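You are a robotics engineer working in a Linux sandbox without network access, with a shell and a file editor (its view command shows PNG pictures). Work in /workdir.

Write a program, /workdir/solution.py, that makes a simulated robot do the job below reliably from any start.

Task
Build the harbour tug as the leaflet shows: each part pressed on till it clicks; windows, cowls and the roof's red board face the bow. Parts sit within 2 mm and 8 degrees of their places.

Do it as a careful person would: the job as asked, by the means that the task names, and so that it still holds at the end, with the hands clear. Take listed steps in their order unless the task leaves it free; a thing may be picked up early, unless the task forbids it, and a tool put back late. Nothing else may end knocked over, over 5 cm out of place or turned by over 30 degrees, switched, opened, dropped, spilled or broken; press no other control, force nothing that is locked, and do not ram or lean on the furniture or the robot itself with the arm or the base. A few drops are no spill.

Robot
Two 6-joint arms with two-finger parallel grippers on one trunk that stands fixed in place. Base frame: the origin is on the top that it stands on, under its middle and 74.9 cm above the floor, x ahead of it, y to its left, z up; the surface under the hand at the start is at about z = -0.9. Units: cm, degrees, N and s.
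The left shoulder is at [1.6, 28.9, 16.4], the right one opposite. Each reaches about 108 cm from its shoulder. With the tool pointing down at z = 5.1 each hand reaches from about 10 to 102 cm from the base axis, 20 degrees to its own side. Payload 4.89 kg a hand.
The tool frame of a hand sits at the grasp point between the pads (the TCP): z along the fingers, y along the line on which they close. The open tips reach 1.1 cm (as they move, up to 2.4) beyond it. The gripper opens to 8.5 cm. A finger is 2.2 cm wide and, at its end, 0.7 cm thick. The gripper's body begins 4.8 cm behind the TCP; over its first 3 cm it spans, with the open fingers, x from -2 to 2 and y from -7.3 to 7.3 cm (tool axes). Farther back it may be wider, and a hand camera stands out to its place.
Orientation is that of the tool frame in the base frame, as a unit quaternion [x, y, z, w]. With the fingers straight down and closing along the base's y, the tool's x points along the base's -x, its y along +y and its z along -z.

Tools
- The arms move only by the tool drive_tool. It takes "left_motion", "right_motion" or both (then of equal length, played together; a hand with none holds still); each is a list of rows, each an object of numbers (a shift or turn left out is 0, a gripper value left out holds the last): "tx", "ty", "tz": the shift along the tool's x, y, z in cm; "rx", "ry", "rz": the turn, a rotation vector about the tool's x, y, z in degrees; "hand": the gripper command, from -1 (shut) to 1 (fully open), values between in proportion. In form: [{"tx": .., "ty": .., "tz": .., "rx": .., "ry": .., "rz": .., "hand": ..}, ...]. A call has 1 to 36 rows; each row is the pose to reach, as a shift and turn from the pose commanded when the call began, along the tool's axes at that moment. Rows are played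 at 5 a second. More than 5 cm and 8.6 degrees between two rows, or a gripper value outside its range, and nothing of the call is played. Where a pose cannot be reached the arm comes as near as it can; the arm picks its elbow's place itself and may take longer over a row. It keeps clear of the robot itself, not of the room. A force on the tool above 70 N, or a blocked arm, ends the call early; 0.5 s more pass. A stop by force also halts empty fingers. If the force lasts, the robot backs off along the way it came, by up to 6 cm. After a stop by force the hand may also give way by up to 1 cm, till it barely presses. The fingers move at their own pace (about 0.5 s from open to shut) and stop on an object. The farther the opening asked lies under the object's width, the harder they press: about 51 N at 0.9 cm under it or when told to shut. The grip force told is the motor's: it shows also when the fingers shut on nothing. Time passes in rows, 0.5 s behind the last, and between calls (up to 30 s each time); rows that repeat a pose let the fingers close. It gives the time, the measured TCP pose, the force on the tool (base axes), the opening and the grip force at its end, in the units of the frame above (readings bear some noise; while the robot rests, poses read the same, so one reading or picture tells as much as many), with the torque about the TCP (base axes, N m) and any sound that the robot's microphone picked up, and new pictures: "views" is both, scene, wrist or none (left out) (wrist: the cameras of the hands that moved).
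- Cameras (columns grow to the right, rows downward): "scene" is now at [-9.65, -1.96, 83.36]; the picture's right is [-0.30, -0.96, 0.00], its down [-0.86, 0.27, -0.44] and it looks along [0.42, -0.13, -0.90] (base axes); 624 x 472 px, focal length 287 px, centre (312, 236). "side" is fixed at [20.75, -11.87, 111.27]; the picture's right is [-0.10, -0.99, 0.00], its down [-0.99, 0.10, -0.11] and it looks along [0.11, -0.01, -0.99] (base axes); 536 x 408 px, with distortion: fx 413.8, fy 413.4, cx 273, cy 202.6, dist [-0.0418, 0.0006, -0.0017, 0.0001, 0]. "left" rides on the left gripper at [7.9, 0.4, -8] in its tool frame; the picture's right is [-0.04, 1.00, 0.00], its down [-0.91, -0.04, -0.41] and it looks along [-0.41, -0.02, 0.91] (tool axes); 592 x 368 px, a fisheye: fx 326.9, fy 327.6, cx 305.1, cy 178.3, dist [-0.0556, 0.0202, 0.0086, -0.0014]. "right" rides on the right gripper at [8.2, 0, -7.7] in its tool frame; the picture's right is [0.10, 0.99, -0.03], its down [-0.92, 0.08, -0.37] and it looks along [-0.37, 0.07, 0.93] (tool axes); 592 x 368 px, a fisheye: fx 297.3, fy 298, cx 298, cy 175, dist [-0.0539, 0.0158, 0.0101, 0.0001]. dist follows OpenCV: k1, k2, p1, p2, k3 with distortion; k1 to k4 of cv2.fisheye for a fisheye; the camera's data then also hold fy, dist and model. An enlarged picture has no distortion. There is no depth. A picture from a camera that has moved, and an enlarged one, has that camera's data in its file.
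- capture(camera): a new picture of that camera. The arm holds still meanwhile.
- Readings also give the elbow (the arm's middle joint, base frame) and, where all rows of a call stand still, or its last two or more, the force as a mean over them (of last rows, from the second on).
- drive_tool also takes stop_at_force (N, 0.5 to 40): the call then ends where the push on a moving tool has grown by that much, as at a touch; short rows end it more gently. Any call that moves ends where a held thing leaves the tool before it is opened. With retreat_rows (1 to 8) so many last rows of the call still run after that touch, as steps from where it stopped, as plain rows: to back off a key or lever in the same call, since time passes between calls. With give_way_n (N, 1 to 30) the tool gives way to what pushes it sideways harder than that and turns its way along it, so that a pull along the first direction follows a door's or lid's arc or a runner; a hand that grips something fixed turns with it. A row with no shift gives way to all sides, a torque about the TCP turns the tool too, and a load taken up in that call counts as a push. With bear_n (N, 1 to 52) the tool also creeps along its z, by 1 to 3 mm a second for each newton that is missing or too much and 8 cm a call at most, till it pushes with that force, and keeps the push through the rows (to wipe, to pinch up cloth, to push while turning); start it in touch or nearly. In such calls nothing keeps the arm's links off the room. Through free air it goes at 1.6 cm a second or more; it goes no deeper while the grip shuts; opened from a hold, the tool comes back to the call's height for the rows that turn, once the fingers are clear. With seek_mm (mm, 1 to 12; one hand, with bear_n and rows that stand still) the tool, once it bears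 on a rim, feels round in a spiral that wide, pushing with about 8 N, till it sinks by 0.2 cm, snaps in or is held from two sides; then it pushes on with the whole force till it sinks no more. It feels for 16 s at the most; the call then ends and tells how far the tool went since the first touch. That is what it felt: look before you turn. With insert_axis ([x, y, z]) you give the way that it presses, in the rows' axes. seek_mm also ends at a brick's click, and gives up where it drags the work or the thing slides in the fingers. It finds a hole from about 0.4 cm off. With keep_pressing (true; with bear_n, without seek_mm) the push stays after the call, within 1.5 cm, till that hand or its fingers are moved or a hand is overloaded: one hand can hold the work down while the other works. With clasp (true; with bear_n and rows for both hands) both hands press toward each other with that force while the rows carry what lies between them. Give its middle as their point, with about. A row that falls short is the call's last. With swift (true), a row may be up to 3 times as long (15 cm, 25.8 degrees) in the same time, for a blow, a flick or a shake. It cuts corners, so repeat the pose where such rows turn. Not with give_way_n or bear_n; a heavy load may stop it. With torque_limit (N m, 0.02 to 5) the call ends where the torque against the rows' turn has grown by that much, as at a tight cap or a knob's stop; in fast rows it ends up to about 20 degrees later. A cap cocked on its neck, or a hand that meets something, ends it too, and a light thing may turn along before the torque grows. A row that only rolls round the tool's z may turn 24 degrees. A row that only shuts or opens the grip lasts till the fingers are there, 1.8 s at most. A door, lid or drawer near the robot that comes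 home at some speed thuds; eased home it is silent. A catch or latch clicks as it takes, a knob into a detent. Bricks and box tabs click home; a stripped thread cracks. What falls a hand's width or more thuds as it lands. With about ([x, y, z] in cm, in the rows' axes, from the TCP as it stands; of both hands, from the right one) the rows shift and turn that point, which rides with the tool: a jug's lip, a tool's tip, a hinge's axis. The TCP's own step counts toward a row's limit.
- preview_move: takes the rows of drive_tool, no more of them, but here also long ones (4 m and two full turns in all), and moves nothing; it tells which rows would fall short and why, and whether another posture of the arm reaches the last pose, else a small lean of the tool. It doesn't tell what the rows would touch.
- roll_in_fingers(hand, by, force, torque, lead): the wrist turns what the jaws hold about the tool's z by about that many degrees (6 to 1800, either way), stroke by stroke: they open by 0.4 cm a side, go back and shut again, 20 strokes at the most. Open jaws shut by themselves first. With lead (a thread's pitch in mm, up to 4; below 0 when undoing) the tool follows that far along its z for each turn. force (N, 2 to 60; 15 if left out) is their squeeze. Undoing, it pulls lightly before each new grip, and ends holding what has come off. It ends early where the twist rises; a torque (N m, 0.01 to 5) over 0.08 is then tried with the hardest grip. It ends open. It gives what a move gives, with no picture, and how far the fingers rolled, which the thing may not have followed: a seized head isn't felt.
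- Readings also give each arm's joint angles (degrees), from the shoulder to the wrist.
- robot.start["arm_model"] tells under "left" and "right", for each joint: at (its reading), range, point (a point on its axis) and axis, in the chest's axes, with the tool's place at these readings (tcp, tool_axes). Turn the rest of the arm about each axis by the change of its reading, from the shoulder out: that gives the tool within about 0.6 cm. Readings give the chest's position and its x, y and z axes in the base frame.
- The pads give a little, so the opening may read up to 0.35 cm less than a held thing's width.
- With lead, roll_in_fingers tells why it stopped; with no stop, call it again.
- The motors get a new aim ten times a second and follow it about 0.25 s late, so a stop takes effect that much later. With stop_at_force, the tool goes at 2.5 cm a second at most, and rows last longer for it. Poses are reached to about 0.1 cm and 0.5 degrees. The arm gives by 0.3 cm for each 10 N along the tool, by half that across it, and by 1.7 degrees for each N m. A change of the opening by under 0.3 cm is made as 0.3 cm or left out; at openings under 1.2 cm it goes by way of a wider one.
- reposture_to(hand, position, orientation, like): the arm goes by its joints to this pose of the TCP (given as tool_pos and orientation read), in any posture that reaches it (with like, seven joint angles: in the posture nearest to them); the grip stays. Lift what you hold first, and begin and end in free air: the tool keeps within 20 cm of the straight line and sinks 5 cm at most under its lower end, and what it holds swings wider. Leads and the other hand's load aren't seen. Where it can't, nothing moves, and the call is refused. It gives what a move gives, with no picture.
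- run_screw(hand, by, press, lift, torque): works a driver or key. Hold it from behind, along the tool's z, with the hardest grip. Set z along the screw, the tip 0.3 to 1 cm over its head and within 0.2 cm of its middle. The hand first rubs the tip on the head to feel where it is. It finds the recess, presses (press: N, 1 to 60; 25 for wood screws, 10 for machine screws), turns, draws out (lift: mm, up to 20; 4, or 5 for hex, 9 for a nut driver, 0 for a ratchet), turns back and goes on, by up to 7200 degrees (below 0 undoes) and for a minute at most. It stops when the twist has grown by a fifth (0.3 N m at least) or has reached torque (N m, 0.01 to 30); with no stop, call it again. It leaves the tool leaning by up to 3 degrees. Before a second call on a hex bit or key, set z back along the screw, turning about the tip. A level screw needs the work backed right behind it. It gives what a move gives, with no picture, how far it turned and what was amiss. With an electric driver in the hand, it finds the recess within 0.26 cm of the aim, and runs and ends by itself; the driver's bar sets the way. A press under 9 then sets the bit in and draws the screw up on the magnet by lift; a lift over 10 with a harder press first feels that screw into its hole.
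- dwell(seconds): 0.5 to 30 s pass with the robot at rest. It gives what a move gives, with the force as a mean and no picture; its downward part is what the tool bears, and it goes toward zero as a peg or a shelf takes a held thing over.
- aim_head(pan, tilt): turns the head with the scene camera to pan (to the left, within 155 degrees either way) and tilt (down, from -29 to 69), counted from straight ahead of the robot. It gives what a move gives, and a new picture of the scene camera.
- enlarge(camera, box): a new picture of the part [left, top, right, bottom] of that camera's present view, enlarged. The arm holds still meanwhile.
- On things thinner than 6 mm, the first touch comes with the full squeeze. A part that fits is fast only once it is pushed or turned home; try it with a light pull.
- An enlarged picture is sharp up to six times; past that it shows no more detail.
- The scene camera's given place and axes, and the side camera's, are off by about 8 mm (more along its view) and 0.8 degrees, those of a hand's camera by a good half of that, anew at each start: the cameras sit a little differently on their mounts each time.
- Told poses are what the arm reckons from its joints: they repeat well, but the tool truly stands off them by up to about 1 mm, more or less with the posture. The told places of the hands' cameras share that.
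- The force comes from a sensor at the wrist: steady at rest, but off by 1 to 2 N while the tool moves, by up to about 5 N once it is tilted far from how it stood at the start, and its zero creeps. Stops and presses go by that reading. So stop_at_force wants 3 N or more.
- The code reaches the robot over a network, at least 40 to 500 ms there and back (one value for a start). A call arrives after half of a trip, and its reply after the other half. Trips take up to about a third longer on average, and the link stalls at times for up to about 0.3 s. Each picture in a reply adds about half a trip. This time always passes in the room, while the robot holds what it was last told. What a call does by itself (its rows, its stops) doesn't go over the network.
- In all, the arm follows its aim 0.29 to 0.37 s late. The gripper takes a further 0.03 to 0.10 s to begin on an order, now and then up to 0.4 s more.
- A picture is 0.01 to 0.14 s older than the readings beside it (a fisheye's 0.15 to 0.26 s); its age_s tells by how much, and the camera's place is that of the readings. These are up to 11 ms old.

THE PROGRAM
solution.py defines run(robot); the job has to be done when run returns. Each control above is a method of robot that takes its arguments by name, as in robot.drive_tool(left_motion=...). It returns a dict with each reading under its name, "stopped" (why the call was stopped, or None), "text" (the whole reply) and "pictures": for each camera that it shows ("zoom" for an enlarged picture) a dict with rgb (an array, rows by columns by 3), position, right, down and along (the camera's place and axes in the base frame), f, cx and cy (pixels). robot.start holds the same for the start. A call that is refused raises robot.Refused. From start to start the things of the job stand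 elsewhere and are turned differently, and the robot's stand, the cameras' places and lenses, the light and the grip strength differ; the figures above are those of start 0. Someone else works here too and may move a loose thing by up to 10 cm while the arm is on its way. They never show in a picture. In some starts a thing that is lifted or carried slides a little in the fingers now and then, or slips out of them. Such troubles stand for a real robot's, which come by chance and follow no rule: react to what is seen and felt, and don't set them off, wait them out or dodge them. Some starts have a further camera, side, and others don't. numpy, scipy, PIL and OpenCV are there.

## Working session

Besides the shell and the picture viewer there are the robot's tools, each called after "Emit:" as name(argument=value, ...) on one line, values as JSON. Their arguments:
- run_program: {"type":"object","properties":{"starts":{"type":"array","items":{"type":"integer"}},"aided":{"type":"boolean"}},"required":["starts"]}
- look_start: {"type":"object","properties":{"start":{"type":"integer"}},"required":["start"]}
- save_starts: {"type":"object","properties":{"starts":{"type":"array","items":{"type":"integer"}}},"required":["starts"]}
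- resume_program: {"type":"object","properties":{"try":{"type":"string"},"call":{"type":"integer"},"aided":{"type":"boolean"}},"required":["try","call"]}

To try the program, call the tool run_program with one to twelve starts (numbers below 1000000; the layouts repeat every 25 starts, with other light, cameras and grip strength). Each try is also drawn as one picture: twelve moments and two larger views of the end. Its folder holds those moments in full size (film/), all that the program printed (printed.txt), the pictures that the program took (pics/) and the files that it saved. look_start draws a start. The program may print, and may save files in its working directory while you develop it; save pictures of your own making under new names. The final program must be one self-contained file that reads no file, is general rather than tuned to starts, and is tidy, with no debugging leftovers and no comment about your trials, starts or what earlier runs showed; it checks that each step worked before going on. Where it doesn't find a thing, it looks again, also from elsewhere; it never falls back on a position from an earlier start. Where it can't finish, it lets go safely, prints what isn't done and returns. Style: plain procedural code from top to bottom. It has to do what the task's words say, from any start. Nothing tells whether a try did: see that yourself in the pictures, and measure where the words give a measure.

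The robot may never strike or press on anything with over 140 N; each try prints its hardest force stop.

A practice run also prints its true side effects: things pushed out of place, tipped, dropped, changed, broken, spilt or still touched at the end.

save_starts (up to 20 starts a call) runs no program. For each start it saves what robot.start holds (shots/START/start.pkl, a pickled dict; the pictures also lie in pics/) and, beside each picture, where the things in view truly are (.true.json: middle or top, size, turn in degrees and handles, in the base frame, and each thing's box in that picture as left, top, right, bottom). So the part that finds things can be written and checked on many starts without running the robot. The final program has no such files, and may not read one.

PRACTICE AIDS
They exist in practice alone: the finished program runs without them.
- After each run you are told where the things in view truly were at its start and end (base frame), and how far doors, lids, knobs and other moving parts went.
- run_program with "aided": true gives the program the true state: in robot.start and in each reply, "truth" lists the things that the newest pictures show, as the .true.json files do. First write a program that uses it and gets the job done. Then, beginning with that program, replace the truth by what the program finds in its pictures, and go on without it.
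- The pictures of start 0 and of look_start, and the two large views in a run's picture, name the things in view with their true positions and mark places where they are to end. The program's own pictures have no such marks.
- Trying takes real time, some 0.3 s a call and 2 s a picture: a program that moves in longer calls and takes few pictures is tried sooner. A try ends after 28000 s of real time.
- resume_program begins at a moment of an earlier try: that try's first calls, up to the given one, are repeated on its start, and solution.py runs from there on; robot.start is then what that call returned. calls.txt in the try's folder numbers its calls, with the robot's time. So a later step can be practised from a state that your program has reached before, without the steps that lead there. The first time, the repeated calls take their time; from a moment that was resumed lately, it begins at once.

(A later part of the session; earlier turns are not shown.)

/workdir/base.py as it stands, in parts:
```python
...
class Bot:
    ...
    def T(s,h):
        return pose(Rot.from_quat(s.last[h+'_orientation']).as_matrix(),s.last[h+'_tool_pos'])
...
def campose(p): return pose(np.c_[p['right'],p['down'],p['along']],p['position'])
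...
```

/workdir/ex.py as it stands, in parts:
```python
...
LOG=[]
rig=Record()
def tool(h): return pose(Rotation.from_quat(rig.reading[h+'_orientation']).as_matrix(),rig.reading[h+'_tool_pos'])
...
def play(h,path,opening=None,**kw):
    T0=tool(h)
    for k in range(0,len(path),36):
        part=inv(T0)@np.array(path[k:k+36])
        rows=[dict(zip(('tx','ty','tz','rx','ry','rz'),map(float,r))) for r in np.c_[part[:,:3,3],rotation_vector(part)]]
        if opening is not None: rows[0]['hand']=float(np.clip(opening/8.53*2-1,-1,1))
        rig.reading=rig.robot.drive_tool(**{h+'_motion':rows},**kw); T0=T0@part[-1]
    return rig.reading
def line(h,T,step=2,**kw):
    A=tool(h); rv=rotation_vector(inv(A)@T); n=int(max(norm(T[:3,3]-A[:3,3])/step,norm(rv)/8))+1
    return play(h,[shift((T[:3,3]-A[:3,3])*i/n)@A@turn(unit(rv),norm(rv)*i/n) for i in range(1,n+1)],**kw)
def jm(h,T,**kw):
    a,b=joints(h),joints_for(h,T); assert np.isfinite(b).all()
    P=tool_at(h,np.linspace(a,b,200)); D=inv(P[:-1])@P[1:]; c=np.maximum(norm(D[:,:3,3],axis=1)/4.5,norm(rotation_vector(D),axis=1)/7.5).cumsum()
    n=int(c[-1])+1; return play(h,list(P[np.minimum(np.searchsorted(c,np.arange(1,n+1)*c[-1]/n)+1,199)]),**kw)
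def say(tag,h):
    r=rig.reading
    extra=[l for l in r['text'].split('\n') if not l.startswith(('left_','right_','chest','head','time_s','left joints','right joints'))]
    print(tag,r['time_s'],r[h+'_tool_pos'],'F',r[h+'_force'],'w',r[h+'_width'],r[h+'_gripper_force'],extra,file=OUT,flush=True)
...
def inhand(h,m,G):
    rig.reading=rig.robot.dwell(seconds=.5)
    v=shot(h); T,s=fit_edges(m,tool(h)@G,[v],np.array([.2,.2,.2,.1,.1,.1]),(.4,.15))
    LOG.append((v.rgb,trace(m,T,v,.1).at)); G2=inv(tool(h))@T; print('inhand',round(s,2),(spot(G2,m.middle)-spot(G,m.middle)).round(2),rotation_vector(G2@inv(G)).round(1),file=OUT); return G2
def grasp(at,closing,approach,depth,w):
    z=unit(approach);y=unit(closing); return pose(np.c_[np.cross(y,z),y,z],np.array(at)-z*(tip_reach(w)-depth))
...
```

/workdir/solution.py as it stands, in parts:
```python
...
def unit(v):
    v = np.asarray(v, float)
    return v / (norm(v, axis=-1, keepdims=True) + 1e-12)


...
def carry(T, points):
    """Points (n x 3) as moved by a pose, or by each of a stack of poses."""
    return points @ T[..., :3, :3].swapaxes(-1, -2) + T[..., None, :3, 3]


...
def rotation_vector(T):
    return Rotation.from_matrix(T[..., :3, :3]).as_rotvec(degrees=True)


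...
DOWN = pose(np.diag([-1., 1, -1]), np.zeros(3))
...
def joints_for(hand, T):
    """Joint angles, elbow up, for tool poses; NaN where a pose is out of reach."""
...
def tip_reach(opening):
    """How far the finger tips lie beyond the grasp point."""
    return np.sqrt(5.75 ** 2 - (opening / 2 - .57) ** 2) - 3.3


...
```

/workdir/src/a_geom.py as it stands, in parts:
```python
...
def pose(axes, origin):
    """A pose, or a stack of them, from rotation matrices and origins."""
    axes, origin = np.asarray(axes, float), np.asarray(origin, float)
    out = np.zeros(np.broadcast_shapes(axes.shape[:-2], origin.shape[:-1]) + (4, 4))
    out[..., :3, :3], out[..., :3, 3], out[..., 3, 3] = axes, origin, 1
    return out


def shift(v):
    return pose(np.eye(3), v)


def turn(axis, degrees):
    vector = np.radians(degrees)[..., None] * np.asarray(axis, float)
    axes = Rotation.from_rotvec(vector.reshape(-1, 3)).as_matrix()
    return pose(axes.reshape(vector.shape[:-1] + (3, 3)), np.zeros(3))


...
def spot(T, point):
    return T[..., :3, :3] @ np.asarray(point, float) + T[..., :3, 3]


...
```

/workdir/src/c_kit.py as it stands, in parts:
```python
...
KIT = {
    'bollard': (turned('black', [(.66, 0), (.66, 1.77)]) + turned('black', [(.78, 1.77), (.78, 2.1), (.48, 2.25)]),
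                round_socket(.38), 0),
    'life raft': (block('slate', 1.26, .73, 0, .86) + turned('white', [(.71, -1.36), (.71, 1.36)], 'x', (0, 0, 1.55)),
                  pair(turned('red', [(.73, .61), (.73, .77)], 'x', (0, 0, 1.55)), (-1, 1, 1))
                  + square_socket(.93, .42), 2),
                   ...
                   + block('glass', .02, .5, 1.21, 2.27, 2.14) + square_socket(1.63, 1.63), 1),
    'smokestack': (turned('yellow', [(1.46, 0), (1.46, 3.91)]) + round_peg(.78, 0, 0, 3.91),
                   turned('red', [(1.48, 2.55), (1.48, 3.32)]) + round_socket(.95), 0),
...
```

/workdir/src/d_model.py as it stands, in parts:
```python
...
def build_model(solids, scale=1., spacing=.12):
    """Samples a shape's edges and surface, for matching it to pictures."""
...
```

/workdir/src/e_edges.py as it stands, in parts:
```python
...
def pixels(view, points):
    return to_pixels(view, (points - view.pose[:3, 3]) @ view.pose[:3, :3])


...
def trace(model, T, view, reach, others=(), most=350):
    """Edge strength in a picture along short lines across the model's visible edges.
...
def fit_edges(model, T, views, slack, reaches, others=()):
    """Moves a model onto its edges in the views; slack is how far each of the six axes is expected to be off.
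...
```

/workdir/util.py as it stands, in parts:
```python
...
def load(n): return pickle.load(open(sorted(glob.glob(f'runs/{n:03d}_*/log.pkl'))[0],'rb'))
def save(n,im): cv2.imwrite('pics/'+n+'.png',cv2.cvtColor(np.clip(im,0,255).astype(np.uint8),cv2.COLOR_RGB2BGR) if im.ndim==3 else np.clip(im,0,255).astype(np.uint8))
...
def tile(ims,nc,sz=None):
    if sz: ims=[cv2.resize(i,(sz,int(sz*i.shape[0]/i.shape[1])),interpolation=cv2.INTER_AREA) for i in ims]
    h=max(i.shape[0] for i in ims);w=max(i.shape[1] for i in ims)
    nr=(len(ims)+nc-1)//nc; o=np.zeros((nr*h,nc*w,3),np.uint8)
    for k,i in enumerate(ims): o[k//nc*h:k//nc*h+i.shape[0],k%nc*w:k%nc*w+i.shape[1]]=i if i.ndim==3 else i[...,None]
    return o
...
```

```bash
cd /workdir && cat ex.py util.py base.py; sed -n 1,80p fitkit.py
```

```text
import pickle
LOG=[]
rig=Record()
def tool(h): return pose(Rotation.from_quat(rig.reading[h+'_orientation']).as_matrix(),rig.reading[h+'_tool_pos'])
def joints(h): return np.delete(np.array(rig.reading[h+'_joint angles']),2)
def play(h,path,opening=None,**kw):
    T0=tool(h)
    for k in range(0,len(path),36):
        part=inv(T0)@np.array(path[k:k+36])
        rows=[dict(zip(('tx','ty','tz','rx','ry','rz'),map(float,r))) for r in np.c_[part[:,:3,3],rotation_vector(part)]]
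        if opening is not None: rows[0]['hand']=float(np.clip(opening/8.53*2-1,-1,1))
        rig.reading=rig.robot.drive_tool(**{h+'_motion':rows},**kw); T0=T0@part[-1]
    return rig.reading
def line(h,T,step=2,**kw):
    A=tool(h); rv=rotation_vector(inv(A)@T); n=int(max(norm(T[:3,3]-A[:3,3])/step,norm(rv)/8))+1
    return play(h,[shift((T[:3,3]-A[:3,3])*i/n)@A@turn(unit(rv),norm(rv)*i/n) for i in range(1,n+1)],**kw)
def jm(h,T,**kw):
    a,b=joints(h),joints_for(h,T); assert np.isfinite(b).all()
    P=tool_at(h,np.linspace(a,b,200)); D=inv(P[:-1])@P[1:]; c=np.maximum(norm(D[:,:3,3],axis=1)/4.5,norm(rotation_vector(D),axis=1)/7.5).cumsum()
    n=int(c[-1])+1; return play(h,list(P[np.minimum(np.searchsorted(c,np.arange(1,n+1)*c[-1]/n)+1,199)]),**kw)
def say(tag,h):
    r=rig.reading
    extra=[l for l in r['text'].split('\n') if not l.startswith(('left_','right_','chest','head','time_s','left joints','right joints'))]
    print(tag,r['time_s'],r[h+'_tool_pos'],'F',r[h+'_force'],'w',r[h+'_width'],r[h+'_gripper_force'],extra,file=OUT,flush=True)
FIX={'left':pose(Rotation.from_rotvec([-0.111,0.09,0.249],degrees=True).as_matrix(),[-0.124,-0.071,-0.599])}
def shot(h,b=(200,170,400,368)):
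    p=rig.robot.enlarge(camera=h,box=list(b))['pictures']['zoom']
    v=Record(rgb=p['rgb'],f=p['f'],centre=np.array([p['cx'],p['cy']])-.5,pose=pose(np.c_[p['right'],p['down'],p['along']],p['position'])@FIX[h],blurs={})
    return v
def inhand(h,m,G):
    rig.reading=rig.robot.dwell(seconds=.5)
    v=shot(h); T,s=fit_edges(m,tool(h)@G,[v],np.array([.2,.2,.2,.1,.1,.1]),(.4,.15))
    LOG.append((v.rgb,trace(m,T,v,.1).at)); G2=inv(tool(h))@T; print('inhand',round(s,2),(spot(G2,m.middle)-spot(G,m.middle)).round(2),rotation_vector(G2@inv(G)).round(1),file=OUT); return G2
def grasp(at,closing,approach,depth,w):
    z=unit(approach);y=unit(closing); return pose(np.c_[np.cross(y,z),y,z],np.array(at)-z*(tip_reach(w)-depth))
def run(robot):
    global OUT
    OUT=open('out.txt','w')
    rig.robot=robot; rig.reading=robot.start
    HULL=shift((31.24,-10.02,4.08))@turn(Z,-89.6); h='left'
    line(h,shift((40,8,26))@DOWN)
    # hatch
    m=build_model(KIT['hatch'][0]+KIT['hatch'][1]); P=shift((44.72,-21.5,-.02))@turn(Z,-90)
    g=grasp((0,0,.3),X,-Z,0,3.1)
    jm(h,shift((-3,0,12))@P@g,opening=4.2); line(h,shift(3*Z)@P@g); line(h,P@g,stop_at_force=5); say('down',h)
    play(h,[tool(h)],opening=0); say('shut',h); line(h,shift((-3,0,10))@P@g)
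    G=inhand(h,m,inv(g)); S=HULL@shift((-12.41,0,0))
    jm(h,shift(5*Z)@S@inv(G))
    for off in (.4,.25,.15,0):
        line(h,shift((0,off,1.0))@S@inv(G)); say('above %s'%off,h)
        line(h,shift((0,off,-.3))@S@inv(G),step=.08,stop_at_force=4); say('touch',h); print('   part',(inv(S)@tool(h)@G)[:3,3].round(2),file=OUT)
    for f in (3,6,10,15,20,25,30,40):
        play(h,[tool(h)]*5,bear_n=f); say('bear %s'%f,h); print('   part',(inv(S)@tool(h)@G)[:3,3].round(2),[k for k in rig.reading if 'ound' in k],file=OUT)
    inhand(h,m,G)
    line(h,shift(.5*Z)@tool(h),step=.1,stop_at_force=4); say('pull',h)
    play(h,[tool(h)],opening=4.2); say('open',h); line(h,shift(10*Z)@tool(h))
    # bollards
    m=build_model(KIT['bollard'][0]+KIT['bollard'][1])
    P=shift((27.48,20.84,.73))@turn(Z,-162)@turn(Y,87)@shift(-m.middle)
    g=grasp((0,0,1.85),Y,(1,0,-1),.45,1.5)@shift((0,0,0)); 
    if (P@g)[2,0]<0: g=g@turn(Z,180)
    g=g@turn(Z,180)
    jm(h,shift((35,15,22))@DOWN)
    jm(h,shift(12*Z)@P@g,opening=2.8); line(h,shift(3*Z)@P@g); P=tool(h)@inhand(h,m,inv(tool(h))@P)
    P=P@turn(Z,np.degrees(np.arctan2(-P[2,1],-P[2,0])))
    low=carry(P@g,np.array([[1.1,0,tip_reach(1.5)],[-1.1,0,tip_reach(1.5)]]))[:,2].min(); T=shift((0,0,.08-low))@P@g; g=inv(P)@T
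    print('g',g.round(2),file=OUT)
    line(h,T,stop_at_force=5); say('down',h); play(h,[tool(h)],opening=0); say('shut',h); line(h,shift(12*Z)@tool(h))
    G=inhand(h,m,inv(g))
    Ss=HULL@shift((-16.33,1.86,0))@turn(Z,np.arange(0,360,10)); q=joints_for(h,Ss@inv(G)); S=Ss[np.nanargmin(abs(q[:,4]-90)+abs(q[:,2]-100)*.5)]
    jm(h,shift(8*Z)@S@inv(G)); line(h,shift(1.5*Z)@S@inv(G)); G=inhand(h,m,G)
    ax=[float(a) for a in -G[:3,2]]
    for off in (.3,.15,0):
        line(h,shift((0,off,1.0))@S@inv(G)); say('above %s'%off,h)
        line(h,shift((0,off,-.3))@S@inv(G),step=.08,stop_at_force=4); say('touch',h); print('   part',(inv(S)@tool(h)@G)[:3,3].round(2),file=OUT)
    inhand(h,m,G)
    for f in (3,6,10,15,20,25):
        play(h,[tool(h)]*5,bear_n=f,insert_axis=ax); say('bear %s'%f,h); print('   part',(inv(S)@tool(h)@G)[:3,3].round(2),file=OUT)
    inhand(h,m,G)
    play(h,[tool(h)],opening=2.5); say('open',h); line(h,shift(3*Z)@tool(h)); inhand(h,m,inv(tool(h))@S)
    pickle.dump(LOG,open('log.pkl','wb'))
from base import *
import glob
def load(n): return pickle.load(open(sorted(glob.glob(f'runs/{n:03d}_*/log.pkl'))[0],'rb'))
def save(n,im): cv2.imwrite('pics/'+n+'.png',cv2.cvtColor(np.clip(im,0,255).astype(np.uint8),cv2.COLOR_RGB2BGR) if im.ndim==3 else np.clip(im,0,255).astype(np.uint8))
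def stitch(ps,f):
    xs=[];ys=[]
    for p in ps:
        h,w=p['rgb'].shape[:2]
        xs+=[(-p['cx'])/p['f'],(w-p['cx'])/p['f']]; ys+=[(-p['cy'])/p['f'],(h-p['cy'])/p['f']]
    W,H=int((max(xs)-min(xs))*f),int((max(ys)-min(ys))*f)
    out=np.zeros((H,W,3),np.uint8)
    for p in ps:
        k=f/p['f']; A=np.array([[k,0,-p['cx']*k-min(xs)*f],[0,k,-p['cy']*k-min(ys)*f]])
        cv2.warpAffine(p['rgb'],A,(W,H),out,cv2.INTER_CUBIC,cv2.BORDER_TRANSPARENT)
    return out
def tile(ims,nc,sz=None):
    if sz: ims=[cv2.resize(i,(sz,int(sz*i.shape[0]/i.shape[1])),interpolation=cv2.INTER_AREA) for i in ims]
    h=max(i.shape[0] for i in ims);w=max(i.shape[1] for i in ims)
    nr=(len(ims)+nc-1)//nc; o=np.zeros((nr*h,nc*w,3),np.uint8)
    for k,i in enumerate(ims): o[k//nc*h:k//nc*h+i.shape[0],k%nc*w:k%nc*w+i.shape[1]]=i if i.ndim==3 else i[...,None]
    return o
def loads(n,s): return pickle.load(open(f'runs/{n:03d}_start{s}/log.pkl','rb'))
def proj2(p,X):
    if p.get('model')=='radial':
        X=X-p['position']; x,y,z=X@p['right'],X@p['down'],X@p['along']; x=x/z;y=y/z
        r2=x*x+y*y;k=p['dist'];d=1+k[0]*r2+k[1]*r2*r2
        return np.c_[p['cx']+p['f']*x*d,p['cy']+p['fy']*y*d]
    return project(p,X)
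def plane_img(p,o,ax,ay,w,h,res):
    gx,gy=np.meshgrid(np.arange(int(w*res))/res,np.arange(int(h*res))/res)
    X=np.array(o)+gx.reshape(-1,1)*np.array(ax)+gy.reshape(-1,1)*np.array(ay)
    uv=proj2(p,X); uv[(X-p['position'])@p['along']<0]=-1
    uv=uv.reshape(*gx.shape,2).astype(np.float32)
    return cv2.remap(p['rgb'],uv[...,0],uv[...,1],cv2.INTER_LINEAR)
def ray(p,u,v):
    d=p['right']*(u-p['cx'])/p['f']+p['down']*(v-p['cy'])/p['f']+p['along']; return d/np.linalg.norm(d)
def hit(p,u,v,ax,val):
    d=ray(p,u,v); return (p['position']+d*(val-p['position'][ax])/d[ax]).round(2)
def grid(im,o,res,step,sx=1,sy=1,lab=1):
    im=im.copy(); ov=im.copy(); h,w=im.shape[:2]
    for k in range(-400,400):
        u=int(round((k*step-o[0])*res*sx)); v=int(round((k*step-o[1])*res*sy))
        if 0<=u<w:
            cv2.line(ov,(u,0),(u,h),(0,255,255),1)
            if k%lab==0: cv2.putText(im,'%g'%round(k*step,2),(u+1,10),0,.35,(255,255,0),1);cv2.putText(ov,'%g'%round(k*step,2),(u+1,10),0,.35,(255,255,0),1)
        if 0<=v<h:
            cv2.line(ov,(0,v),(w,v),(0,255,255),1)
            if k%lab==0: cv2.putText(im,'%g'%round(k*step,2),(1,v-1),0,.35,(255,255,0),1);cv2.putText(ov,'%g'%round(k*step,2),(1,v-1),0,.35,(255,255,0),1)
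    return cv2.addWeighted(im,.7,ov,.3,0)
import numpy as np, cv2, pickle
from scipy.spatial.transform import Rotation as Rot
def pose(R=None,p=(0,0,0)):
    T=np.eye(4)
    if R is not None: T[:3,:3]=R
    T[:3,3]=p
    return T
def rot(axis,deg):
    a=np.array({'x':(1,0,0),'y':(0,1,0),'z':(0,0,1)}[axis] if isinstance(axis,str) else axis,float)
    return Rot.from_rotvec(a/np.linalg.norm(a)*np.radians(deg)).as_matrix()
DOWN=np.diag([-1.,1,-1])
inv=np.linalg.inv
class Bot:
    def __init__(s,robot):
        s.r=robot; s.last=robot.start; s.log=[]
    def T(s,h):
        return pose(Rot.from_quat(s.last[h+'_orientation']).as_matrix(),s.last[h+'_tool_pos'])
    def rows(s,h,Ts,hand=None,step=4.5,turn=8):
        T0=s.T(h); A=T0; out=[]
        for B in Ts:
            rv=Rot.from_matrix(A[:3,:3].T@B[:3,:3]).as_rotvec()
            n=int(max(1,np.ceil(np.linalg.norm(B[:3,3]-A[:3,3])/step),np.ceil(np.degrees(np.linalg.norm(rv))/turn)))
            for i in range(1,n+1):
                out.append(pose(A[:3,:3]@Rot.from_rotvec(rv*i/n).as_matrix(),A[:3,3]+(B[:3,3]-A[:3,3])*i/n))
            A=B
        return out
    def move(s,h,*Ts,hand=None,step=4.5,turn=8,**kw):
        path=s.rows(h,Ts,step=step,turn=turn)
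        T0=s.T(h)
        while path:
            part,path=path[:36],path[36:]
            rows=[]
            for B in part:
                D=inv(T0)@B; rv=np.degrees(Rot.from_matrix(D[:3,:3]).as_rotvec())
                row=dict(zip(('tx','ty','tz','rx','ry','rz'),map(float,[*D[:3,3],*rv])))
                if hand is not None: row['hand']=hand
                rows.append(row)
            s.last=s.r.drive_tool(**{h+'_motion':rows},**kw)
            T0=part[-1]
            if s.last['stopped']: print('STOP',s.last['stopped']); break
        E=inv(Ts[-1])@s.T(h)
        if np.abs(E[:3,3]).max()>.5: print(h,"err",E[:3,3].round(2),s.last[h+"_joint angles"])
        return s.last
    def cap(s,c):
        p=s.r.capture(camera=c)['pictures'][c]; s.keep(c,p); return p
    def zoom(s,c,box):
        p=s.r.enlarge(camera=c,box=[float(b) for b in box])['pictures']['zoom']; p['box']=box; s.keep(c,p); return p
    def keep(s,c,p):
        p['cam']=c
        p['T']={h:s.T(h) for h in('left','right')}; p['q']={h:s.last[h+'_joint angles'] for h in('left','right')}
        p['w']={h:s.last[h+'_width'] for h in('left','right')}
        s.log.append(p)
    def save(s): pickle.dump(s.log,open('log.pkl','wb'))
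def project(p,X):
    X=np.atleast_2d(X)-p['position']; x,y,z=X@p['right'],X@p['down'],X@p['along']
    if p.get('model')=='fisheye':
        r=np.hypot(x,y)+1e-12; t=np.arctan2(r,z); k=p['dist']
        d=t*(1+k[0]*t**2+k[1]*t**4+k[2]*t**6+k[3]*t**8)
        return np.c_[p['cx']+p['f']*d*x/r,p['cy']+p['fy']*d*y/r]
    return np.c_[p['cx']+p['f']*x/z,p['cy']+p.get('fy',p['f'])*y/z]
def campose(p): return pose(np.c_[p['right'],p['down'],p['along']],p['position'])
def look_pose(mount,target,dist,az,el,flip=False):
    """tool pose with the camera dist from target, looking along azimuth az, el degrees down."""
    d=rot('z',az)@rot('y',el)@[1,0,0]; right=rot('z',az)@[0,-1,0]
    if flip: right=-right
    return pose(np.c_[right,np.cross(d,right),d],np.array(target)-d*dist)@inv(mount)
import re,sys,pickle,json
import util as U
G={}
for f in ('a_geom','b_shapes','d_model','e_edges'): exec(open(f'src/{f}.py').read(),globals())
PEG,CHAMFER,HALF=.57,.11,12
from kit0 import SRC
L=pickle.load(open('d7.pkl','rb'))
def mkview(p): return Record(rgb=p['rgb'],f=p['f'],centre=np.array([p['cx'],p['cy']])-.5,pose=U.campose(p),blurs={})
def lying(az,roll,tilt=90): return turn(Z,az)@turn(Y,tilt)@turn(Z,roll)
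INIT=dict(hull=((31.15,-10.05,4.08),turn(Z,-89.6)),deckhouse=((45.8,-10,1.63),turn(Z,90)),winch=((44,1.2,1.5),turn(Z,-19)),hatch=((44.8,-21.5,.9),turn(Z,-90)),lifeboat=((16,23.3,.2),turn(Z,-96)),
 windlass=((41.8,-44.5,.9),lying(127,0,102)),wheelhouse=((18.6,-52.6,.7),turn(Z,163)),roof=((48.1,-38.4,.8),turn(Z,2)),mast=((55.9,19.3,-.4),lying(80,0,93)),
 beacon=((30.5,-48.5,.7),0),stack=((43.8,30.2,1.45),0),crown=((31.6,28.2,.6),turn(Z,0)),bollard=((27.5,20.8,.7),0),raft=((33.8,19.6,.7),90),cowl=((30.9,14.9,.63),180),light=((49.8,-47.3,.65),0))
def draw(m,T,v,sz=250,pad=1.15):
    t=trace(m,T,v,.1,most=3000); c=pixels(v,spot(T,m.middle)); r=m.radius*v.f/norm(v.pose[:3,3]-T[:3,3])*pad
    k=sz/(2*r); im=cv2.warpAffine(v.rgb,np.array([[k,0,sz/2-c[0]*k],[0,k,sz/2-c[1]*k]]),(sz,sz),flags=cv2.INTER_CUBIC)
    if t:
        for a in ((t.at-c)*k+sz/2).round().astype(int):
            if 0<=a.min() and a.max()<sz: im[a[1],a[0]]=(0,255,255)
    return im
def fit(name,src,views,T,iters=(2.5,2,1.5,1.2,1),reach=.25):
    global PEG,CHAMFER
    pat=r'(?<![\d.])\d+\.\d{1,3}(?!\d)'
    lits=sorted(set(re.findall(pat,src))); p0=np.array([float(a) for a in lits]+[PEG,CHAMFER]); p=p0.copy()
    code=compile('('+re.sub(pat,lambda m:'P[%d]'%lits.index(m.group()),src)+')','s','eval')
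    def solids(p):
        global PEG,CHAMFER
        PEG,CHAMFER=p[-2:]; return eval(code,globals(),{'P':p})
    for w in iters:
        S=solids(p); m=build_model(S,spacing=.08)
        dV=[]
        for k in range(len(p)):
            q=p.copy();q[k]+=1e-4; dV.append([(a[1]-b[1])/1e-4 for a,b in zip(solids(q),S)])
        solids(p)
        D=np.zeros((len(m.edge),len(p),3))
        for s,(c,pts) in enumerate(S):
            e=faces_and_edges(pts)[2]; idx=np.flatnonzero(m.edge_solid==s); A=pts[e[:,0]];B=pts[e[:,1]]
            t=np.clip(((m.edge[idx,None]-A)*(B-A)).sum(2)/((B-A)**2).sum(1),0,1); d=norm(A+t[...,None]*(B-A)-m.edge[idx,None],axis=2); j=d.argmin(1); t=t[np.arange(len(idx)),j][:,None]
            for k in range(len(p)): D[idx,k]=dV[k][s][e[j,0]]*(1-t)+dV[k][s][e[j,1]]*t
        n=len(p)+6+3*len(views); Js=[];rs=[];ws=[]
        for i,v in enumerate(views):
            t=trace(m,T,v,reach,most=1500,others=OTH.get(name,()))
            if not t: continue
            pl,me=nearest_edges(t.strength,np.zeros(len(t.at)),w*1.5)
            J=np.zeros((len(pl),n)); J[:,:len(p)]=np.einsum('nkj,nj->nk',D[t.index]@T[:3,:3].T,t.slope[:,:3]); J[:,len(p):len(p)+6]=t.slope; J[:,len(p)+6+3*i:len(p)+9+3*i]=-t.slope[:,:3]
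            Js.append(J);rs.append(pl);ws.append(me)
        J=np.vstack(Js);r=np.concatenate(rs);wt=np.concatenate(ws)*.3
        pri=np.r_[np.full(len(p)-2,1/.06**2),[1/(.05 if name in('hull','deckhouse') else .0001)**2]*2,np.full(6,1.),np.full(3*len(views),1/.02**2)]
        cur=np.r_[p-p0,np.zeros(6),np.concatenate([v.pose[:3,3]-v.p0 for v in views])]
        x=np.linalg.solve((J.T*wt)@J+np.diag(pri),(J.T*wt)@r-pri*cur)
        p+=x[:len(p)]; T=nudge(x[len(p):len(p)+6],spot(T,m.middle))@T
        for i,v in enumerate(views): v.pose[:3,3]+=x[len(p)+6+3*i:len(p)+9+3*i]
    m=build_model(solids(p),spacing=.05)
    return re.sub(pat,lambda a:'%.2f'%p[lits.index(a.group())],src),m,T,np.minimum(wt/.3/.25,1).mean()
OTH={}
if __name__=='__main__':
  out={};ims=[];poses={}
  for name in (sys.argv[1:] or SRC):
    views=[mkview(p) for p in L if p['tag'][0] in ((name,) if name!='hull' else('stern','mid','bow'))]
    for v in views: v.p0=v.pose[:3,3].copy()
    m=build_model(eval('('+SRC[name]+')')); c,R=INIT[name]
    cand=[R] if not np.isscalar(R) else [lying(a,R) for a in range(0,360,20)]
    best=None
    for R in cand:
        T=shift(c)@R@shift(-m.middle*(name!='hull'))
        if name=='hull':
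            o=[(-18.35,0),(-18,1.7),(-17,3.5),(-15,4.85),(-12,5.55),(0,5.82),(7,5.5),(12,4.3),(16,2.3),(18.5,0)]
            OTH['hull']=[(build_model([('x',np.array([(x,y*s,z) for x,y in o for s in(1,-1) for z in(-2.5,-.1)]))],spacing=1),T)]
        r=fit_edges(m,T,views[:5],np.array([.3,.3,.2,.05,.05,.2])*(.2 if name=='hull' else 1),(.6,.3) if name!='hull' else (.2,),OTH.get(name,()))
        if best is None or r[1]>best[1]: best=r
    T,s=fit_edges(m,best[0],views,np.array([.1,.1,.1,.05,.05,.05]),(.25,),OTH.get(name,()))
    src,m,T,s2=fit(name,SRC[name],views,T)
    out[name]=src; poses[name]=T
    print(name,round(s,2),round(s2,2),spot(T,m.middle).round(2),'tilt',angle(T[:3,2],Z).round(1),round(PEG,3),round(CHAMFER,3)); print('  ',src.replace('\n',''))
    if name!='hull': ims+=[draw(m,T,views[i%len(views)]) for i in (1,3,-2)]
  pickle.dump((out,poses),open('kitfit.pkl','wb'))
  U.save('a',U.tile(ims,9))
```

View /workdir/start0/pics/000_scene.png

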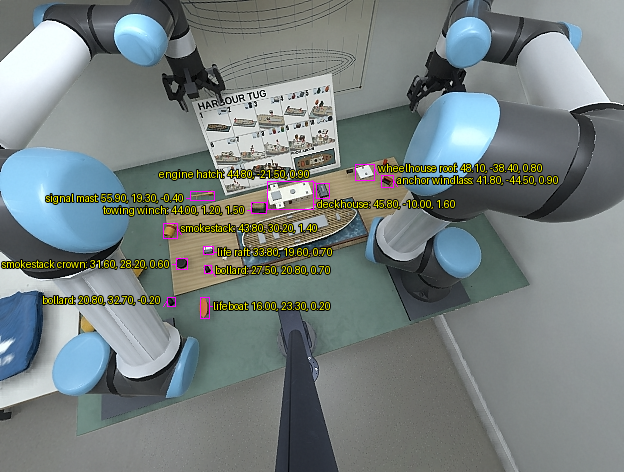

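View /workdir/start0/pics/000_side.png

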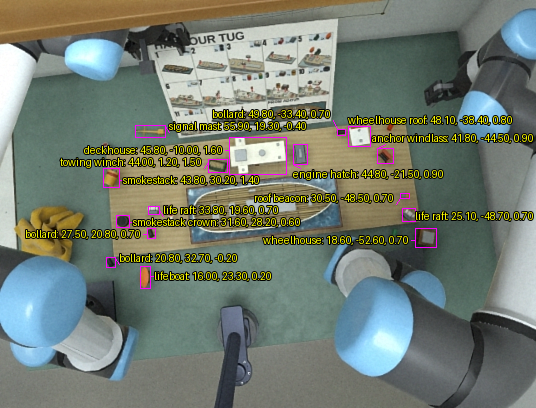

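```bash
cd /workdir && cat runs/008_start0/out.txt | cut -c1-330; ls runs/008_start0 runs/006_start0 pics
```

```text
down 14.1 [44.69, -21.51, 2.64] F [0.2, 0.5, 0.1] w 4.15 0.0 []
shut 16.2 [44.69, -21.51, 2.66] F [0.2, 0.6, 1.6] w 3.12 50.8 []
inhand 0.86 [ 0.01 -0.01  0.04] [-0.2 -1.4  0. ]
above 0.4 24.9 [31.21, 2.78, 7.77] F [-0.3, 0.6, 0.5] w 3.12 50.4 []
touch 27.8 [31.1, 2.81, 7.45] F [0.4, 0.0, 0.7] w 3.12 50.9 ["stopped in row 9 (left hand): the force on the tool changed by as much as was asked; the commanded pose now lies on the row's line, as far along as the tool got"]
   part [-0.43  0.02  0.67]
above 0.25 29.1 [31.17, 2.57, 7.77] F [0.2, 0.6, 0.2] w 3.12 51.1 []
touch 31.7 [31.09, 2.59, 7.43] F [0.3, 0.7, 0.6] w 3.12 50.8 ["stopped in row 8 (left hand): the force on the tool changed by as much as was asked; the commanded pose now lies on the row's line, as far along as the tool got"]
   part [-0.22 -0.02  0.65]
above 0.15 33.0 [31.13, 2.54, 7.78] F [-0.5, 0.4, -0.1] w 3.12 51.2 []
touch 35.8 [31.12, 2.5, 7.37] F [0.3, -0.4, 0.8] w 3.12 50.6 ["stopped in row 9 (left hand): the force on the tool changed by as much as was asked; the commanded pose now lies on the row's line, as far along as the tool got"]
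   part [-0.12  0.03  0.59]
above 0 37.1 [31.1, 2.38, 7.76] F [0.0, 0.4, -0.3] w 3.12 51.1 []
touch 41.0 [31.09, 2.42, 6.96] F [-0.1, 0.2, 1.2] w 3.12 51.4 ["stopped in row 14 (left hand): the force on the tool changed by as much as was asked; the commanded pose now lies on the row's line, as far along as the tool got"]
   part [-0.05 -0.02  0.18]
bear 3 43.1 [31.09, 2.41, 6.95] F [-0.1, 0.2, 3.0] w 3.12 50.9 []
   part [-0.04 -0.02  0.17] []
bear 6 45.2 [31.09, 2.39, 6.94] F [-1.1, 0.6, 5.8] w 3.12 50.2 []
   part [-0.02 -0.02  0.16] []
bear 10 47.3 [31.09, 2.38, 6.94] F [-1.7, 1.9, 8.9] w 3.12 51.2 []
   part [-0.01 -0.02  0.16] []
bear 15 49.5 [31.1, 2.38, 6.93] F [-2.9, 2.8, 14.2] w 3.12 50.9 []
   part [-0.01 -0.01  0.15] []
bear 20 51.6 [31.1, 2.38, 6.93] F [-4.6, 0.9, 19.1] w 3.12 51.2 []
   part [-0.01 -0.02  0.15] []
bear 25 53.7 [31.11, 2.37, 6.92] F [-4.8, 4.7, 24.4] w 3.12 51.2 []
   part [-0.01 -0.    0.14] []
bear 30 55.8 [31.11, 2.38, 6.92] F [-7.0, 2.6, 29.7] w 3.12 50.8 []
   part [-0.01 -0.01  0.14] []
bear 40 57.9 [31.11, 2.41, 6.81] F [-9.5, 5.2, 39.2] w 3.12 51.0 ['heard: snap']
   part [-0.05 -0.01  0.03] []
inhand 0.88 [0.   0.03 0.04] [-0.4  0.5  0. ]
pull 62.4 [31.11, 2.4, 6.81] F [-4.3, 4.3, 26.5] w 3.12 50.5 []
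open 64.3 [31.11, 2.4, 6.81] F [0.1, 0.2, 0.6] w 4.25 0.0 []
inhand 0.87 [ 0.16  0.   -0.1 ] [-0.5 -3.1 -0.4]
g [[ 0.71  0.    0.71 -1.89]
 [ 0.   -1.    0.    0.  ]
 [ 0.71  0.   -0.71  3.26]
 [ 0.    0.    0.    1.  ]]
down 80.8 [25.54, 20.22, 6.42] F [-1.5, -1.2, 0.8] w 2.85 0.2 ["left hand out of reach, approached as far as the arm can: row 1 (row 1: the arm would meet the robot's body; short by 1.9 cm and 1.0 degrees)"]
shut 82.3 [25.54, 20.22, 6.42] F [-1.6, -0.7, 0.8] w 0.0 37.0 []
inhand 0.32 [-0.26 -0.16 -0.08] [ 2.3  2.4 -3.3]
inhand 0.32 [-0.03 -0.01 -0.04] [ 1.6 -1.5 -0.6]
above 0.3 96.4 [34.35, 5.88, 8.51] F [1.2, 0.9, 0.1] w 0.0 37.0 []
touch 101.0 [34.38, 5.83, 7.14] F [0.9, 1.6, 0.1] w 0.0 37.1 []
   part [ 0.11 -0.24 -0.35]
above 0.15 102.3 [34.32, 5.76, 8.51] F [1.0, 1.4, -0.7] w 0.0 37.0 []
touch 106.7 [34.42, 5.74, 7.26] F [1.1, 1.7, 0.1] w 0.0 36.8 []
   part [ 0.04 -0.2  -0.23]
above 0 108.0 [34.36, 5.54, 8.39] F [1.1, 1.4, -0.7] w 0.0 37.2 []
touch 112.2 [34.33, 5.57, 7.23] F [0.8, 1.6, -0.2] w 0.0 37.3 []
   part [ 0.03  0.02 -0.26]
inhand 0.31 [ 0.02 -0.06 -0.05] [-1.6 -0.1  2.5]
bear 3 116.5 [34.32, 5.54, 6.84] F [1.0, 1.3, 0.3] w 0.0 37.1 []
   part [ 0.02  0.05 -0.65]
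bear 6 118.6 [34.41, 5.45, 6.59] F [3.5, -0.1, 4.6] w 0.0 37.0 []
   part [-0.1   0.09 -0.91]
bear 10 120.7 [34.46, 5.44, 6.55] F [2.2, -1.8, 8.7] w 0.0 41.2 []
   part [-0.15  0.08 -0.95]
bear 15 122.9 [34.46, 5.43, 6.55] F [0.1, -0.9, 17.0] w 0.0 37.7 []
   part [-0.15  0.08 -0.94]
bear 20 125.0 [34.46, 5.43, 6.55] F [1.9, -1.0, 19.9] w 0.0 37.0 []
   part [-0.15  0.08 -0.94]
bear 25 127.2 [34.46, 5.43, 6.55] F [1.5, -0.9, 23.0] w 0.0 37.2 []
   part [-0.14  0.07 -0.94]
inhand 0.25 [-0.04 -0.02  0.07] [ 1.2 -0.1 -1.3]
open 131.7 [34.38, 5.5, 6.67] F [-1.2, 3.5, 4.6] w 2.55 0.0 []
inhand 0.45 [-0.13 -0.4   0.02] [-1.1  2.6 -3.2]
pics:
a.png
b.png
c.png

runs/006_start0:
calls.txt
film
film.png
log.pkl
pics
printed.txt
solution.py

runs/008_start0:
calls.txt
film
film.png
log.pkl
out.txt
pics
printed.txt
solution.py
```

```bash
cd /workdir && cat > lib.py <<'EOF'
import sys,pickle,glob,json,time
import util as U
def loadsrc(upto='z'):
    for f in sorted(glob.glob('src/[a-%s]_*.py'%upto)): exec(compile(open(f).read(),f,'exec'),globals())
loadsrc()
np.set_printoptions(suppress=True,linewidth=200,precision=3)
def mkview(p): return Record(rgb=p['rgb'],f=p['f'],centre=np.array([p['cx'],p['cy']])-.5,pose=U.campose(p),blurs={})
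def draw(m,T,v,sz=250,pad=1.15):
    t=trace(m,T,v,.1,most=3000); c=pixels(v,spot(T,m.middle)); r=m.radius*v.f/norm(v.pose[:3,3]-T[:3,3])*pad
    k=sz/(2*r); im=cv2.warpAffine(v.rgb,np.array([[k,0,sz/2-c[0]*k],[0,k,sz/2-c[1]*k]]),(sz,sz),flags=cv2.INTER_CUBIC)
    if t:
        for a in ((t.at-c)*k+sz/2).round().astype(int):
            if 0<=a.min() and a.max()<sz: im[a[1],a[0]]=(0,255,255)
    return im
EOF
cat > t1.py <<'EOF'
from lib import *
L=pickle.load(open('d7.pkl','rb'))
def lying(az,roll,tilt=90): return turn(Z,az)@turn(Y,tilt)@turn(Z,roll)
INIT=dict(deckhouse=((45.8,-10,1.63),turn(Z,90),'deckhouse'),
 windlass=((41.8,-44.5,.9),lying(127,0,102),'windlass'),mast=((55.9,19.3,-.4),lying(80,0,93),'mast'),
 stack=((43.8,30.2,1.45),0,'smokestack'),bollard=((27.5,20.8,.7),0,'bollard'),raft=((33.8,19.6,.7),90,'life raft'),cowl=((30.9,14.9,.63),180,'cowl'))
ims=[];out={}
for n,(c,R,k) in INIT.items():
    views=[mkview(p) for p in L if p['tag'][0]==n]; m=build_model(KIT[k][0]+KIT[k][1])
    best=max((fit_edges(m,shift(c)@R@shift(-m.middle),views[:5],np.array([.3,.3,.2,.05,.05,.2]),(.6,.3,.15)) for R in ([R] if not np.isscalar(R) else [lying(a,R) for a in range(0,360,20)])),key=lambda r:r[1])
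    print(k,best[1],spot(best[0],m.middle),best[0][:3,2]); out[k]=best[0].round(4).tolist(); ims.append(draw(m,best[0],views[1],150))
open('p0.txt','w').write('P0='+repr(out)+'\n')
U.save('a',U.tile(ims,7))
EOF
rm pics/a.png; OMP_NUM_THREADS=1 python t1.py
```

```text
deckhouse 0.8986118878387044 [ 45.679 -10.025   1.626] [0.003 0.    1.   ]
windlass 0.641433207731757 [ 41.68  -44.47    0.821] [-0.584  0.783 -0.214]
mast 0.8447710432021963 [55.889 19.288 -0.437] [ 0.166  0.985 -0.052]
smokestack 0.9132152583822907 [43.798 30.187  1.427] [ 0.893 -0.449  0.001]
bollard 0.6958007309674981 [27.492 20.829  0.77 ] [-0.952 -0.302  0.053]
life raft 0.850023317480939 [33.769 19.593  0.625] [ 0.996 -0.09   0.003]
cowl 0.7765177896578023 [30.901 14.931  0.533] [ 0.996 -0.093  0.   ]
```

View /workdir/pics/a.png

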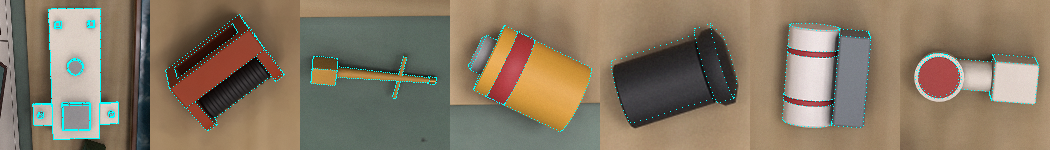

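```bash
cd /workdir && python - <<'EOF'
s=open('ex.py').read()
s=s[:s.index('def run(robot)')]
open('exbase.py','w').write(s)
EOF
cat > ex2.py <<'EOF'
def tilted(h,P,at,closing,w,floor,deg=45):
    up=P[:3,:3].T@Z; up=unit(up-Z*up[2])
    if closing is None: closing=np.cross(Z,up)
    best=None
    for s in (1,-1):
        g=grasp(at,s*np.array(closing),-(np.cos(np.radians(deg))*Z+np.sin(np.radians(deg))*up),0,w)
        low=carry(P@g,np.array([[1.1,0,tip_reach(w)],[-1.1,0,tip_reach(w)]]))[:,2].min(); T=shift((0,0,max(floor+.08-low,0)))@P@g
        if T[2,0]>0: best=inv(P)@T
    return best
def pick(h,P,g,w):
    jm(h,shift(12*Z)@P@g,opening=w+1.2); line(h,shift(3*Z)@P@g); line(h,P@g,stop_at_force=5); say('down',h); play(h,[tool(h)],opening=0); say('shut',h); line(h,shift(14*Z)@tool(h))
def rep(tag,h,S,G):
    say(tag,h); print('      part',(inv(S)@tool(h)@G)[:3,3].round(2),rotation_vector(inv(S)@tool(h)@G).round(1),rig.reading[h+'_wrist_torque'],file=OUT)
def best_seat(h,S,G,angles):
    Ss=S@turn(Z,np.array(angles,float)); q=joints_for(h,Ss@inv(G)); return Ss[np.nanargmin(abs(q[:,4]-90)+abs(q[:,2]-100)*.5)]
def above(h,S,G,off,z=.9):
    line(h,shift((0,off,z+.3))@S@inv(G)); line(h,shift((0,off,z))@S@inv(G)); rep('above %s'%off,h,S,G)
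def run(robot):
    global OUT
    OUT=open('out.txt','w')
    rig.robot=robot; rig.reading=robot.start
    HULL=shift((31.24,-10.02,4.08))@turn(Z,-89.6); h='left'
    M={k:build_model(KIT[k][0]+KIT[k][1]) for k in P0}
    line(h,shift((40,8,26))@DOWN)
    try:
        # raft
        m=M['life raft']; P=np.array(P0['life raft']); g=tilted(h,P,(0,0,1.5),X,2.7,0); pick(h,P,g,2.7); G=inhand(h,m,inv(g)); ax=[float(a) for a in -G[:3,2]]
        S=best_seat(h,HULL@shift((-2.33,4.41,0)),G,(0,180)); jm(h,shift(8*Z)@S@inv(G))
        for off in (.2,.13):
            above(h,S,G,off); line(h,shift(-1.2*Z)@tool(h),step=.1,stop_at_force=10); rep('touch',h,S,G)
        above(h,S,G,.3); play(h,[tool(h)]*3,bear_n=45,insert_axis=ax,seek_mm=4); rep('seek',h,S,G)
        inhand(h,m,G); play(h,[tool(h)],opening=3.5); rep('open',h,S,G); line(h,shift(12*Z)@tool(h))
        # bollard: relocate
        m=M['bollard']; P=np.array(P0['bollard']); g=tilted(h,P,(0,0,1.3),None,1.56,0,90); 
        g=min((g,g@turn(Z,180)),key=lambda g:np.nan_to_num(abs(joints_for(h,P@g)[5]),nan=999))
        pick(h,P,g,1.56); G=inhand(h,m,inv(g))
        P=shift((38,18,0)-P[:3,3]*(1,1,0))@shift(P[:3,3])@turn(Z,140)@shift(-P[:3,3])@P
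        jm(h,shift(8*Z)@P@inv(G)); line(h,shift(.5*Z)@P@inv(G)); line(h,shift(-.3*Z)@P@inv(G),step=.1,stop_at_force=3); say('set',h); play(h,[tool(h)],opening=2.6); line(h,shift(4*Z)@tool(h))
        P=tool(h)@inhand(h,m,inv(tool(h))@P); P=tool(h)@inhand(h,m,inv(tool(h))@P); line(h,shift(8*Z)@tool(h))
        g=tilted(h,P,(0,0,1.8),None,1.56,0); pick(h,P,g,1.56); G=inhand(h,m,inv(g)); ax=[float(a) for a in -G[:3,2]]
        S=best_seat(h,HULL@shift((-16.33,1.86,0)),G,range(0,360,10)); jm(h,shift(8*Z)@S@inv(G))
        for off in (.3,.2,.13,0):
            above(h,S,G,off); line(h,shift(-1.2*Z)@tool(h),step=.1,stop_at_force=10); rep('touch',h,S,G)
        inhand(h,m,G)
        for f in (10,15,20,30,45):
            play(h,[tool(h)]*5,bear_n=f,insert_axis=ax); rep('bear %s'%f,h,S,G)
        inhand(h,m,G); play(h,[tool(h)],opening=2.5); rep('open',h,S,G); line(h,shift(12*Z)@tool(h))
        # deckhouse
        m=M['deckhouse']; P=np.array(P0['deckhouse']); S=HULL@shift((2.08,0,0)); g=grasp((0,0,.6),Y,-Z,0,5.46)
        pick(h,P,g,5.46); G=inhand(h,m,inv(g)); jm(h,shift(12*Z)@S@inv(G))
        for off in (.2,.13,0):
            above(h,S,G,off); line(h,shift(-1.2*Z)@tool(h),step=.1,stop_at_force=10); rep('touch',h,S,G)
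        for f in (15,30,40,50):
            play(h,[tool(h)]*5,bear_n=f); rep('bear %s'%f,h,S,G)
        inhand(h,m,G); play(h,[tool(h)],opening=6.2); rep('open',h,S,G); line(h,shift(12*Z)@tool(h))
        # cowl
        D=S; m=M['cowl']; P=np.array(P0['cowl']); g=tilted(h,P,(0,0,1.0),Y,1.3,0); pick(h,P,g,1.45); G=inhand(h,m,inv(g)); ax=[float(a) for a in -G[:3,2]]
        S=D@shift((-5.69,1.76,2.69)); jm(h,shift(8*Z)@S@inv(G))
        for off in (.2,0):
            above(h,S,G,off); line(h,shift(-1.2*Z)@tool(h),step=.1,stop_at_force=10); rep('touch',h,S,G)
        for f in (15,30,45):
            play(h,[tool(h)]*5,bear_n=f,insert_axis=ax); rep('bear %s'%f,h,S,G)
        inhand(h,m,G); play(h,[tool(h)],opening=2.3); rep('open',h,S,G); line(h,shift(12*Z)@tool(h))
        # stack
        m=M['smokestack']; P=np.array(P0['smokestack']); g=tilted(h,P,(0,0,2),None,2.92,0); g=g@shift(.8*Z); pick(h,P,g,3.3); G=inhand(h,m,inv(g)); ax=[float(a) for a in -G[:3,2]]
        S=best_seat(h,D@shift((-1.18,0,2.69)),G,range(0,360,10)); jm(h,shift(8*Z)@S@inv(G))
        above(h,S,G,.25); play(h,[tool(h)]*3,bear_n=45,insert_axis=ax,seek_mm=4); rep('seek',h,S,G)
        inhand(h,m,G); play(h,[tool(h)],opening=3.8); rep('open',h,S,G); line(h,shift(12*Z)@tool(h))
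    finally:
        pickle.dump(LOG,open('log.pkl','wb'))
EOF
cat src/[a-f]_*.py exbase.py p0.txt ex2.py > solution.py
```

```text
(no output)
```

Emit:
run_program(starts=[0])

```text
start 0: the program crashed; ended at 70 s after 29 calls; force stops 0; side effects: tug bollard1 is still touched; picture: runs/009_start0/film.png
truly, at the start (base frame, cm): deckhouse middle [45.8, -10.0, 1.6], turned 90.0 degrees; towing winch middle [44.0, 1.2, 1.5], turned -19.0 degrees; engine hatch middle [44.8, -21.5, 0.9], turned -90.0 degrees; lifeboat middle [16.0, 23.3, 0.2], turned -96.0 degrees; anchor windlass middle [41.8, -44.5, 0.9], turned 127.0 degrees; wheelhouse middle [18.6, -52.6, 0.7], turned 163.0 degrees; wheelhouse roof middle [48.1, -38.4, 0.8], turned 2.0 degrees; signal mast middle [55.9, 19.3, -0.4], turned 80.0 degrees; roof beacon middle [30.5, -48.5, 0.7], turned -158.0 degrees; smokestack middle [43.8, 30.2, 1.4], turned -85.0 degrees; smokestack crown middle [31.6, 28.2, 0.6], turned 159.0 degrees; bollard middle [20.8, 32.7, -0.2], turned -64.0 degrees; bollard middle [27.5, 20.8, 0.7], turned -72.0 degrees; bollard middle [49.8, -33.4, 0.7], turned -179.0 degrees; life raft middle [33.8, 19.6, 0.7], turned 85.0 degrees; life raft middle [25.1, -48.7, 0.7], turned 45.0 degrees
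truly, at the end (base frame, cm): deckhouse middle [45.7, -10.0, 1.6], turned 90.0 degrees; towing winch middle [44.0, 1.1, 1.5], turned -19.0 degrees; engine hatch middle [44.8, -21.5, 0.9], turned -90.0 degrees; lifeboat middle [16.0, 23.3, 0.2], turned -96.0 degrees; anchor windlass middle [41.8, -44.5, 0.9], turned 127.0 degrees; wheelhouse middle [18.6, -52.6, 0.7], turned 163.0 degrees; wheelhouse roof middle [48.1, -38.4, 0.8], turned 2.0 degrees; signal mast middle [55.9, 19.3, -0.4], turned 80.0 degrees; roof beacon middle [30.3, -48.5, 0.7], turned 174.0 degrees; smokestack middle [43.7, 30.0, 1.4], turned -117.0 degrees; smokestack crown middle [31.6, 28.2, 0.6], turned 159.0 degrees; bollard middle [20.8, 32.7, -0.2], turned -64.0 degrees; bollard middle [27.5, 20.9, 14.7], turned -71.0 degrees; bollard middle [49.8, -33.4, 0.7], turned -179.0 degrees; life raft middle [35.7, -7.7, 5.3], turned -90.0 degrees; life raft middle [25.1, -48.7, 0.7], turned 45.0 degrees
Traceback (most recent call last):
  File "solution.py", line 590, in run
    jm(h,shift(8*Z)@P@inv(G)); line(h,shift(.5*Z)@P@inv(G)); line(h,shift(-.3*Z)@P@inv(G),step=.1,stop_at_force=3); say('set',h); play(h,[tool(h)],opening=2.6); line(h,shift(4*Z)@tool(h))
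    ~~^^^^^^^^^^^^^^^^^^^^^^^
  File "solution.py", line 534, in jm
    a,b=joints(h),joints_for(h,T); assert np.isfinite(b).all()
                                          ~~~~~~~~~~~~~~~~~~^^
AssertionError
```

```bash
cd /workdir && sed 's/the force on the tool changed by as much as was asked; the commanded pose now lies on the row.s line, as far along as the tool got/FORCE/' runs/009_start0/out.txt | cut -c1-400
```

```text
down 10.6 [35.82, 19.39, 2.57] F [1.5, 2.0, 0.6] w 3.85 0.1 []
shut 12.2 [35.84, 19.39, 2.59] F [1.5, 2.0, 0.8] w 2.75 50.8 []
inhand 0.85 [-0.12  0.03  0.21] [-0.1 -6.8 -0.4]
above 0.2 26.3 [37.51, -7.4, 8.51] F [1.0, 1.4, 0.3] w 2.75 50.9 []
      part [-0.22 -0.01  0.93] [0.1 0.  0. ] [-0.25, 0.19, 0.09]
touch 29.1 [37.54, -7.4, 8.21] F [1.2, 1.1, 1.3] w 2.75 51.1 ["stopped in row 9 (left hand): FORCE"]
      part [-0.23 -0.01  0.64] [-0.4  0.1 -0. ] [-0.23, 0.23, 0.07]
above 0.13 31.7 [37.56, -7.47, 8.5] F [0.9, 1.4, -0.2] w 2.75 51.2 []
      part [-0.14  0.04  0.92] [ 0.1 -0.1 -0.1] [-0.27, 0.24, 0.11]
touch 34.4 [37.57, -7.46, 8.22] F [0.3, 2.0, 0.9] w 2.75 51.1 ["stopped in row 9 (left hand): FORCE"]
      part [-0.15  0.05  0.64] [ 0.1 -0.1  0. ] [-0.32, 0.26, 0.15]
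above 0.3 37.1 [37.48, -7.35, 8.52] F [1.2, 1.6, -0.1] w 2.75 50.6 []
      part [-0.26 -0.04  0.94] [ 0.1 -0.1  0. ] [-0.29, 0.25, 0.11]
seek 46.6 [37.56, -7.64, 6.98] F [1.8, 1.7, 1.6] w 2.75 51.1 ['the left tool went since the first touch: [0.06, -0.31, -1.23]', 'heard: snap', 'stopped in row 3 (left hand): it sank and bears again, or is held from two sides; the commanded pose is now the measured one']
      part [-0.02 -0.46 -0.28] [-8.5  0.7  0. ] [-0.3, 0.19, 0.13]
inhand 0.52 [ 0.27  0.04 -0.01] [-1.8 13.  -0.7]
open 50.3 [37.56, -7.65, 6.98] F [0.7, 1.4, 0.8] w 3.52 0.1 []
      part [-0.01 -0.46 -0.28] [-8.5  0.7  0. ] [-0.26, 0.14, 0.12]
down 63.8 [27.5, 20.79, 3.18] F [0.3, 0.2, 0.7] w 2.73 0.1 []
shut 65.3 [27.49, 20.79, 3.22] F [0.2, 0.1, 0.4] w 1.45 50.9 []
inhand 0.73 [0.03 0.03 0.11] [-1.7  0.7 -1.4]
```

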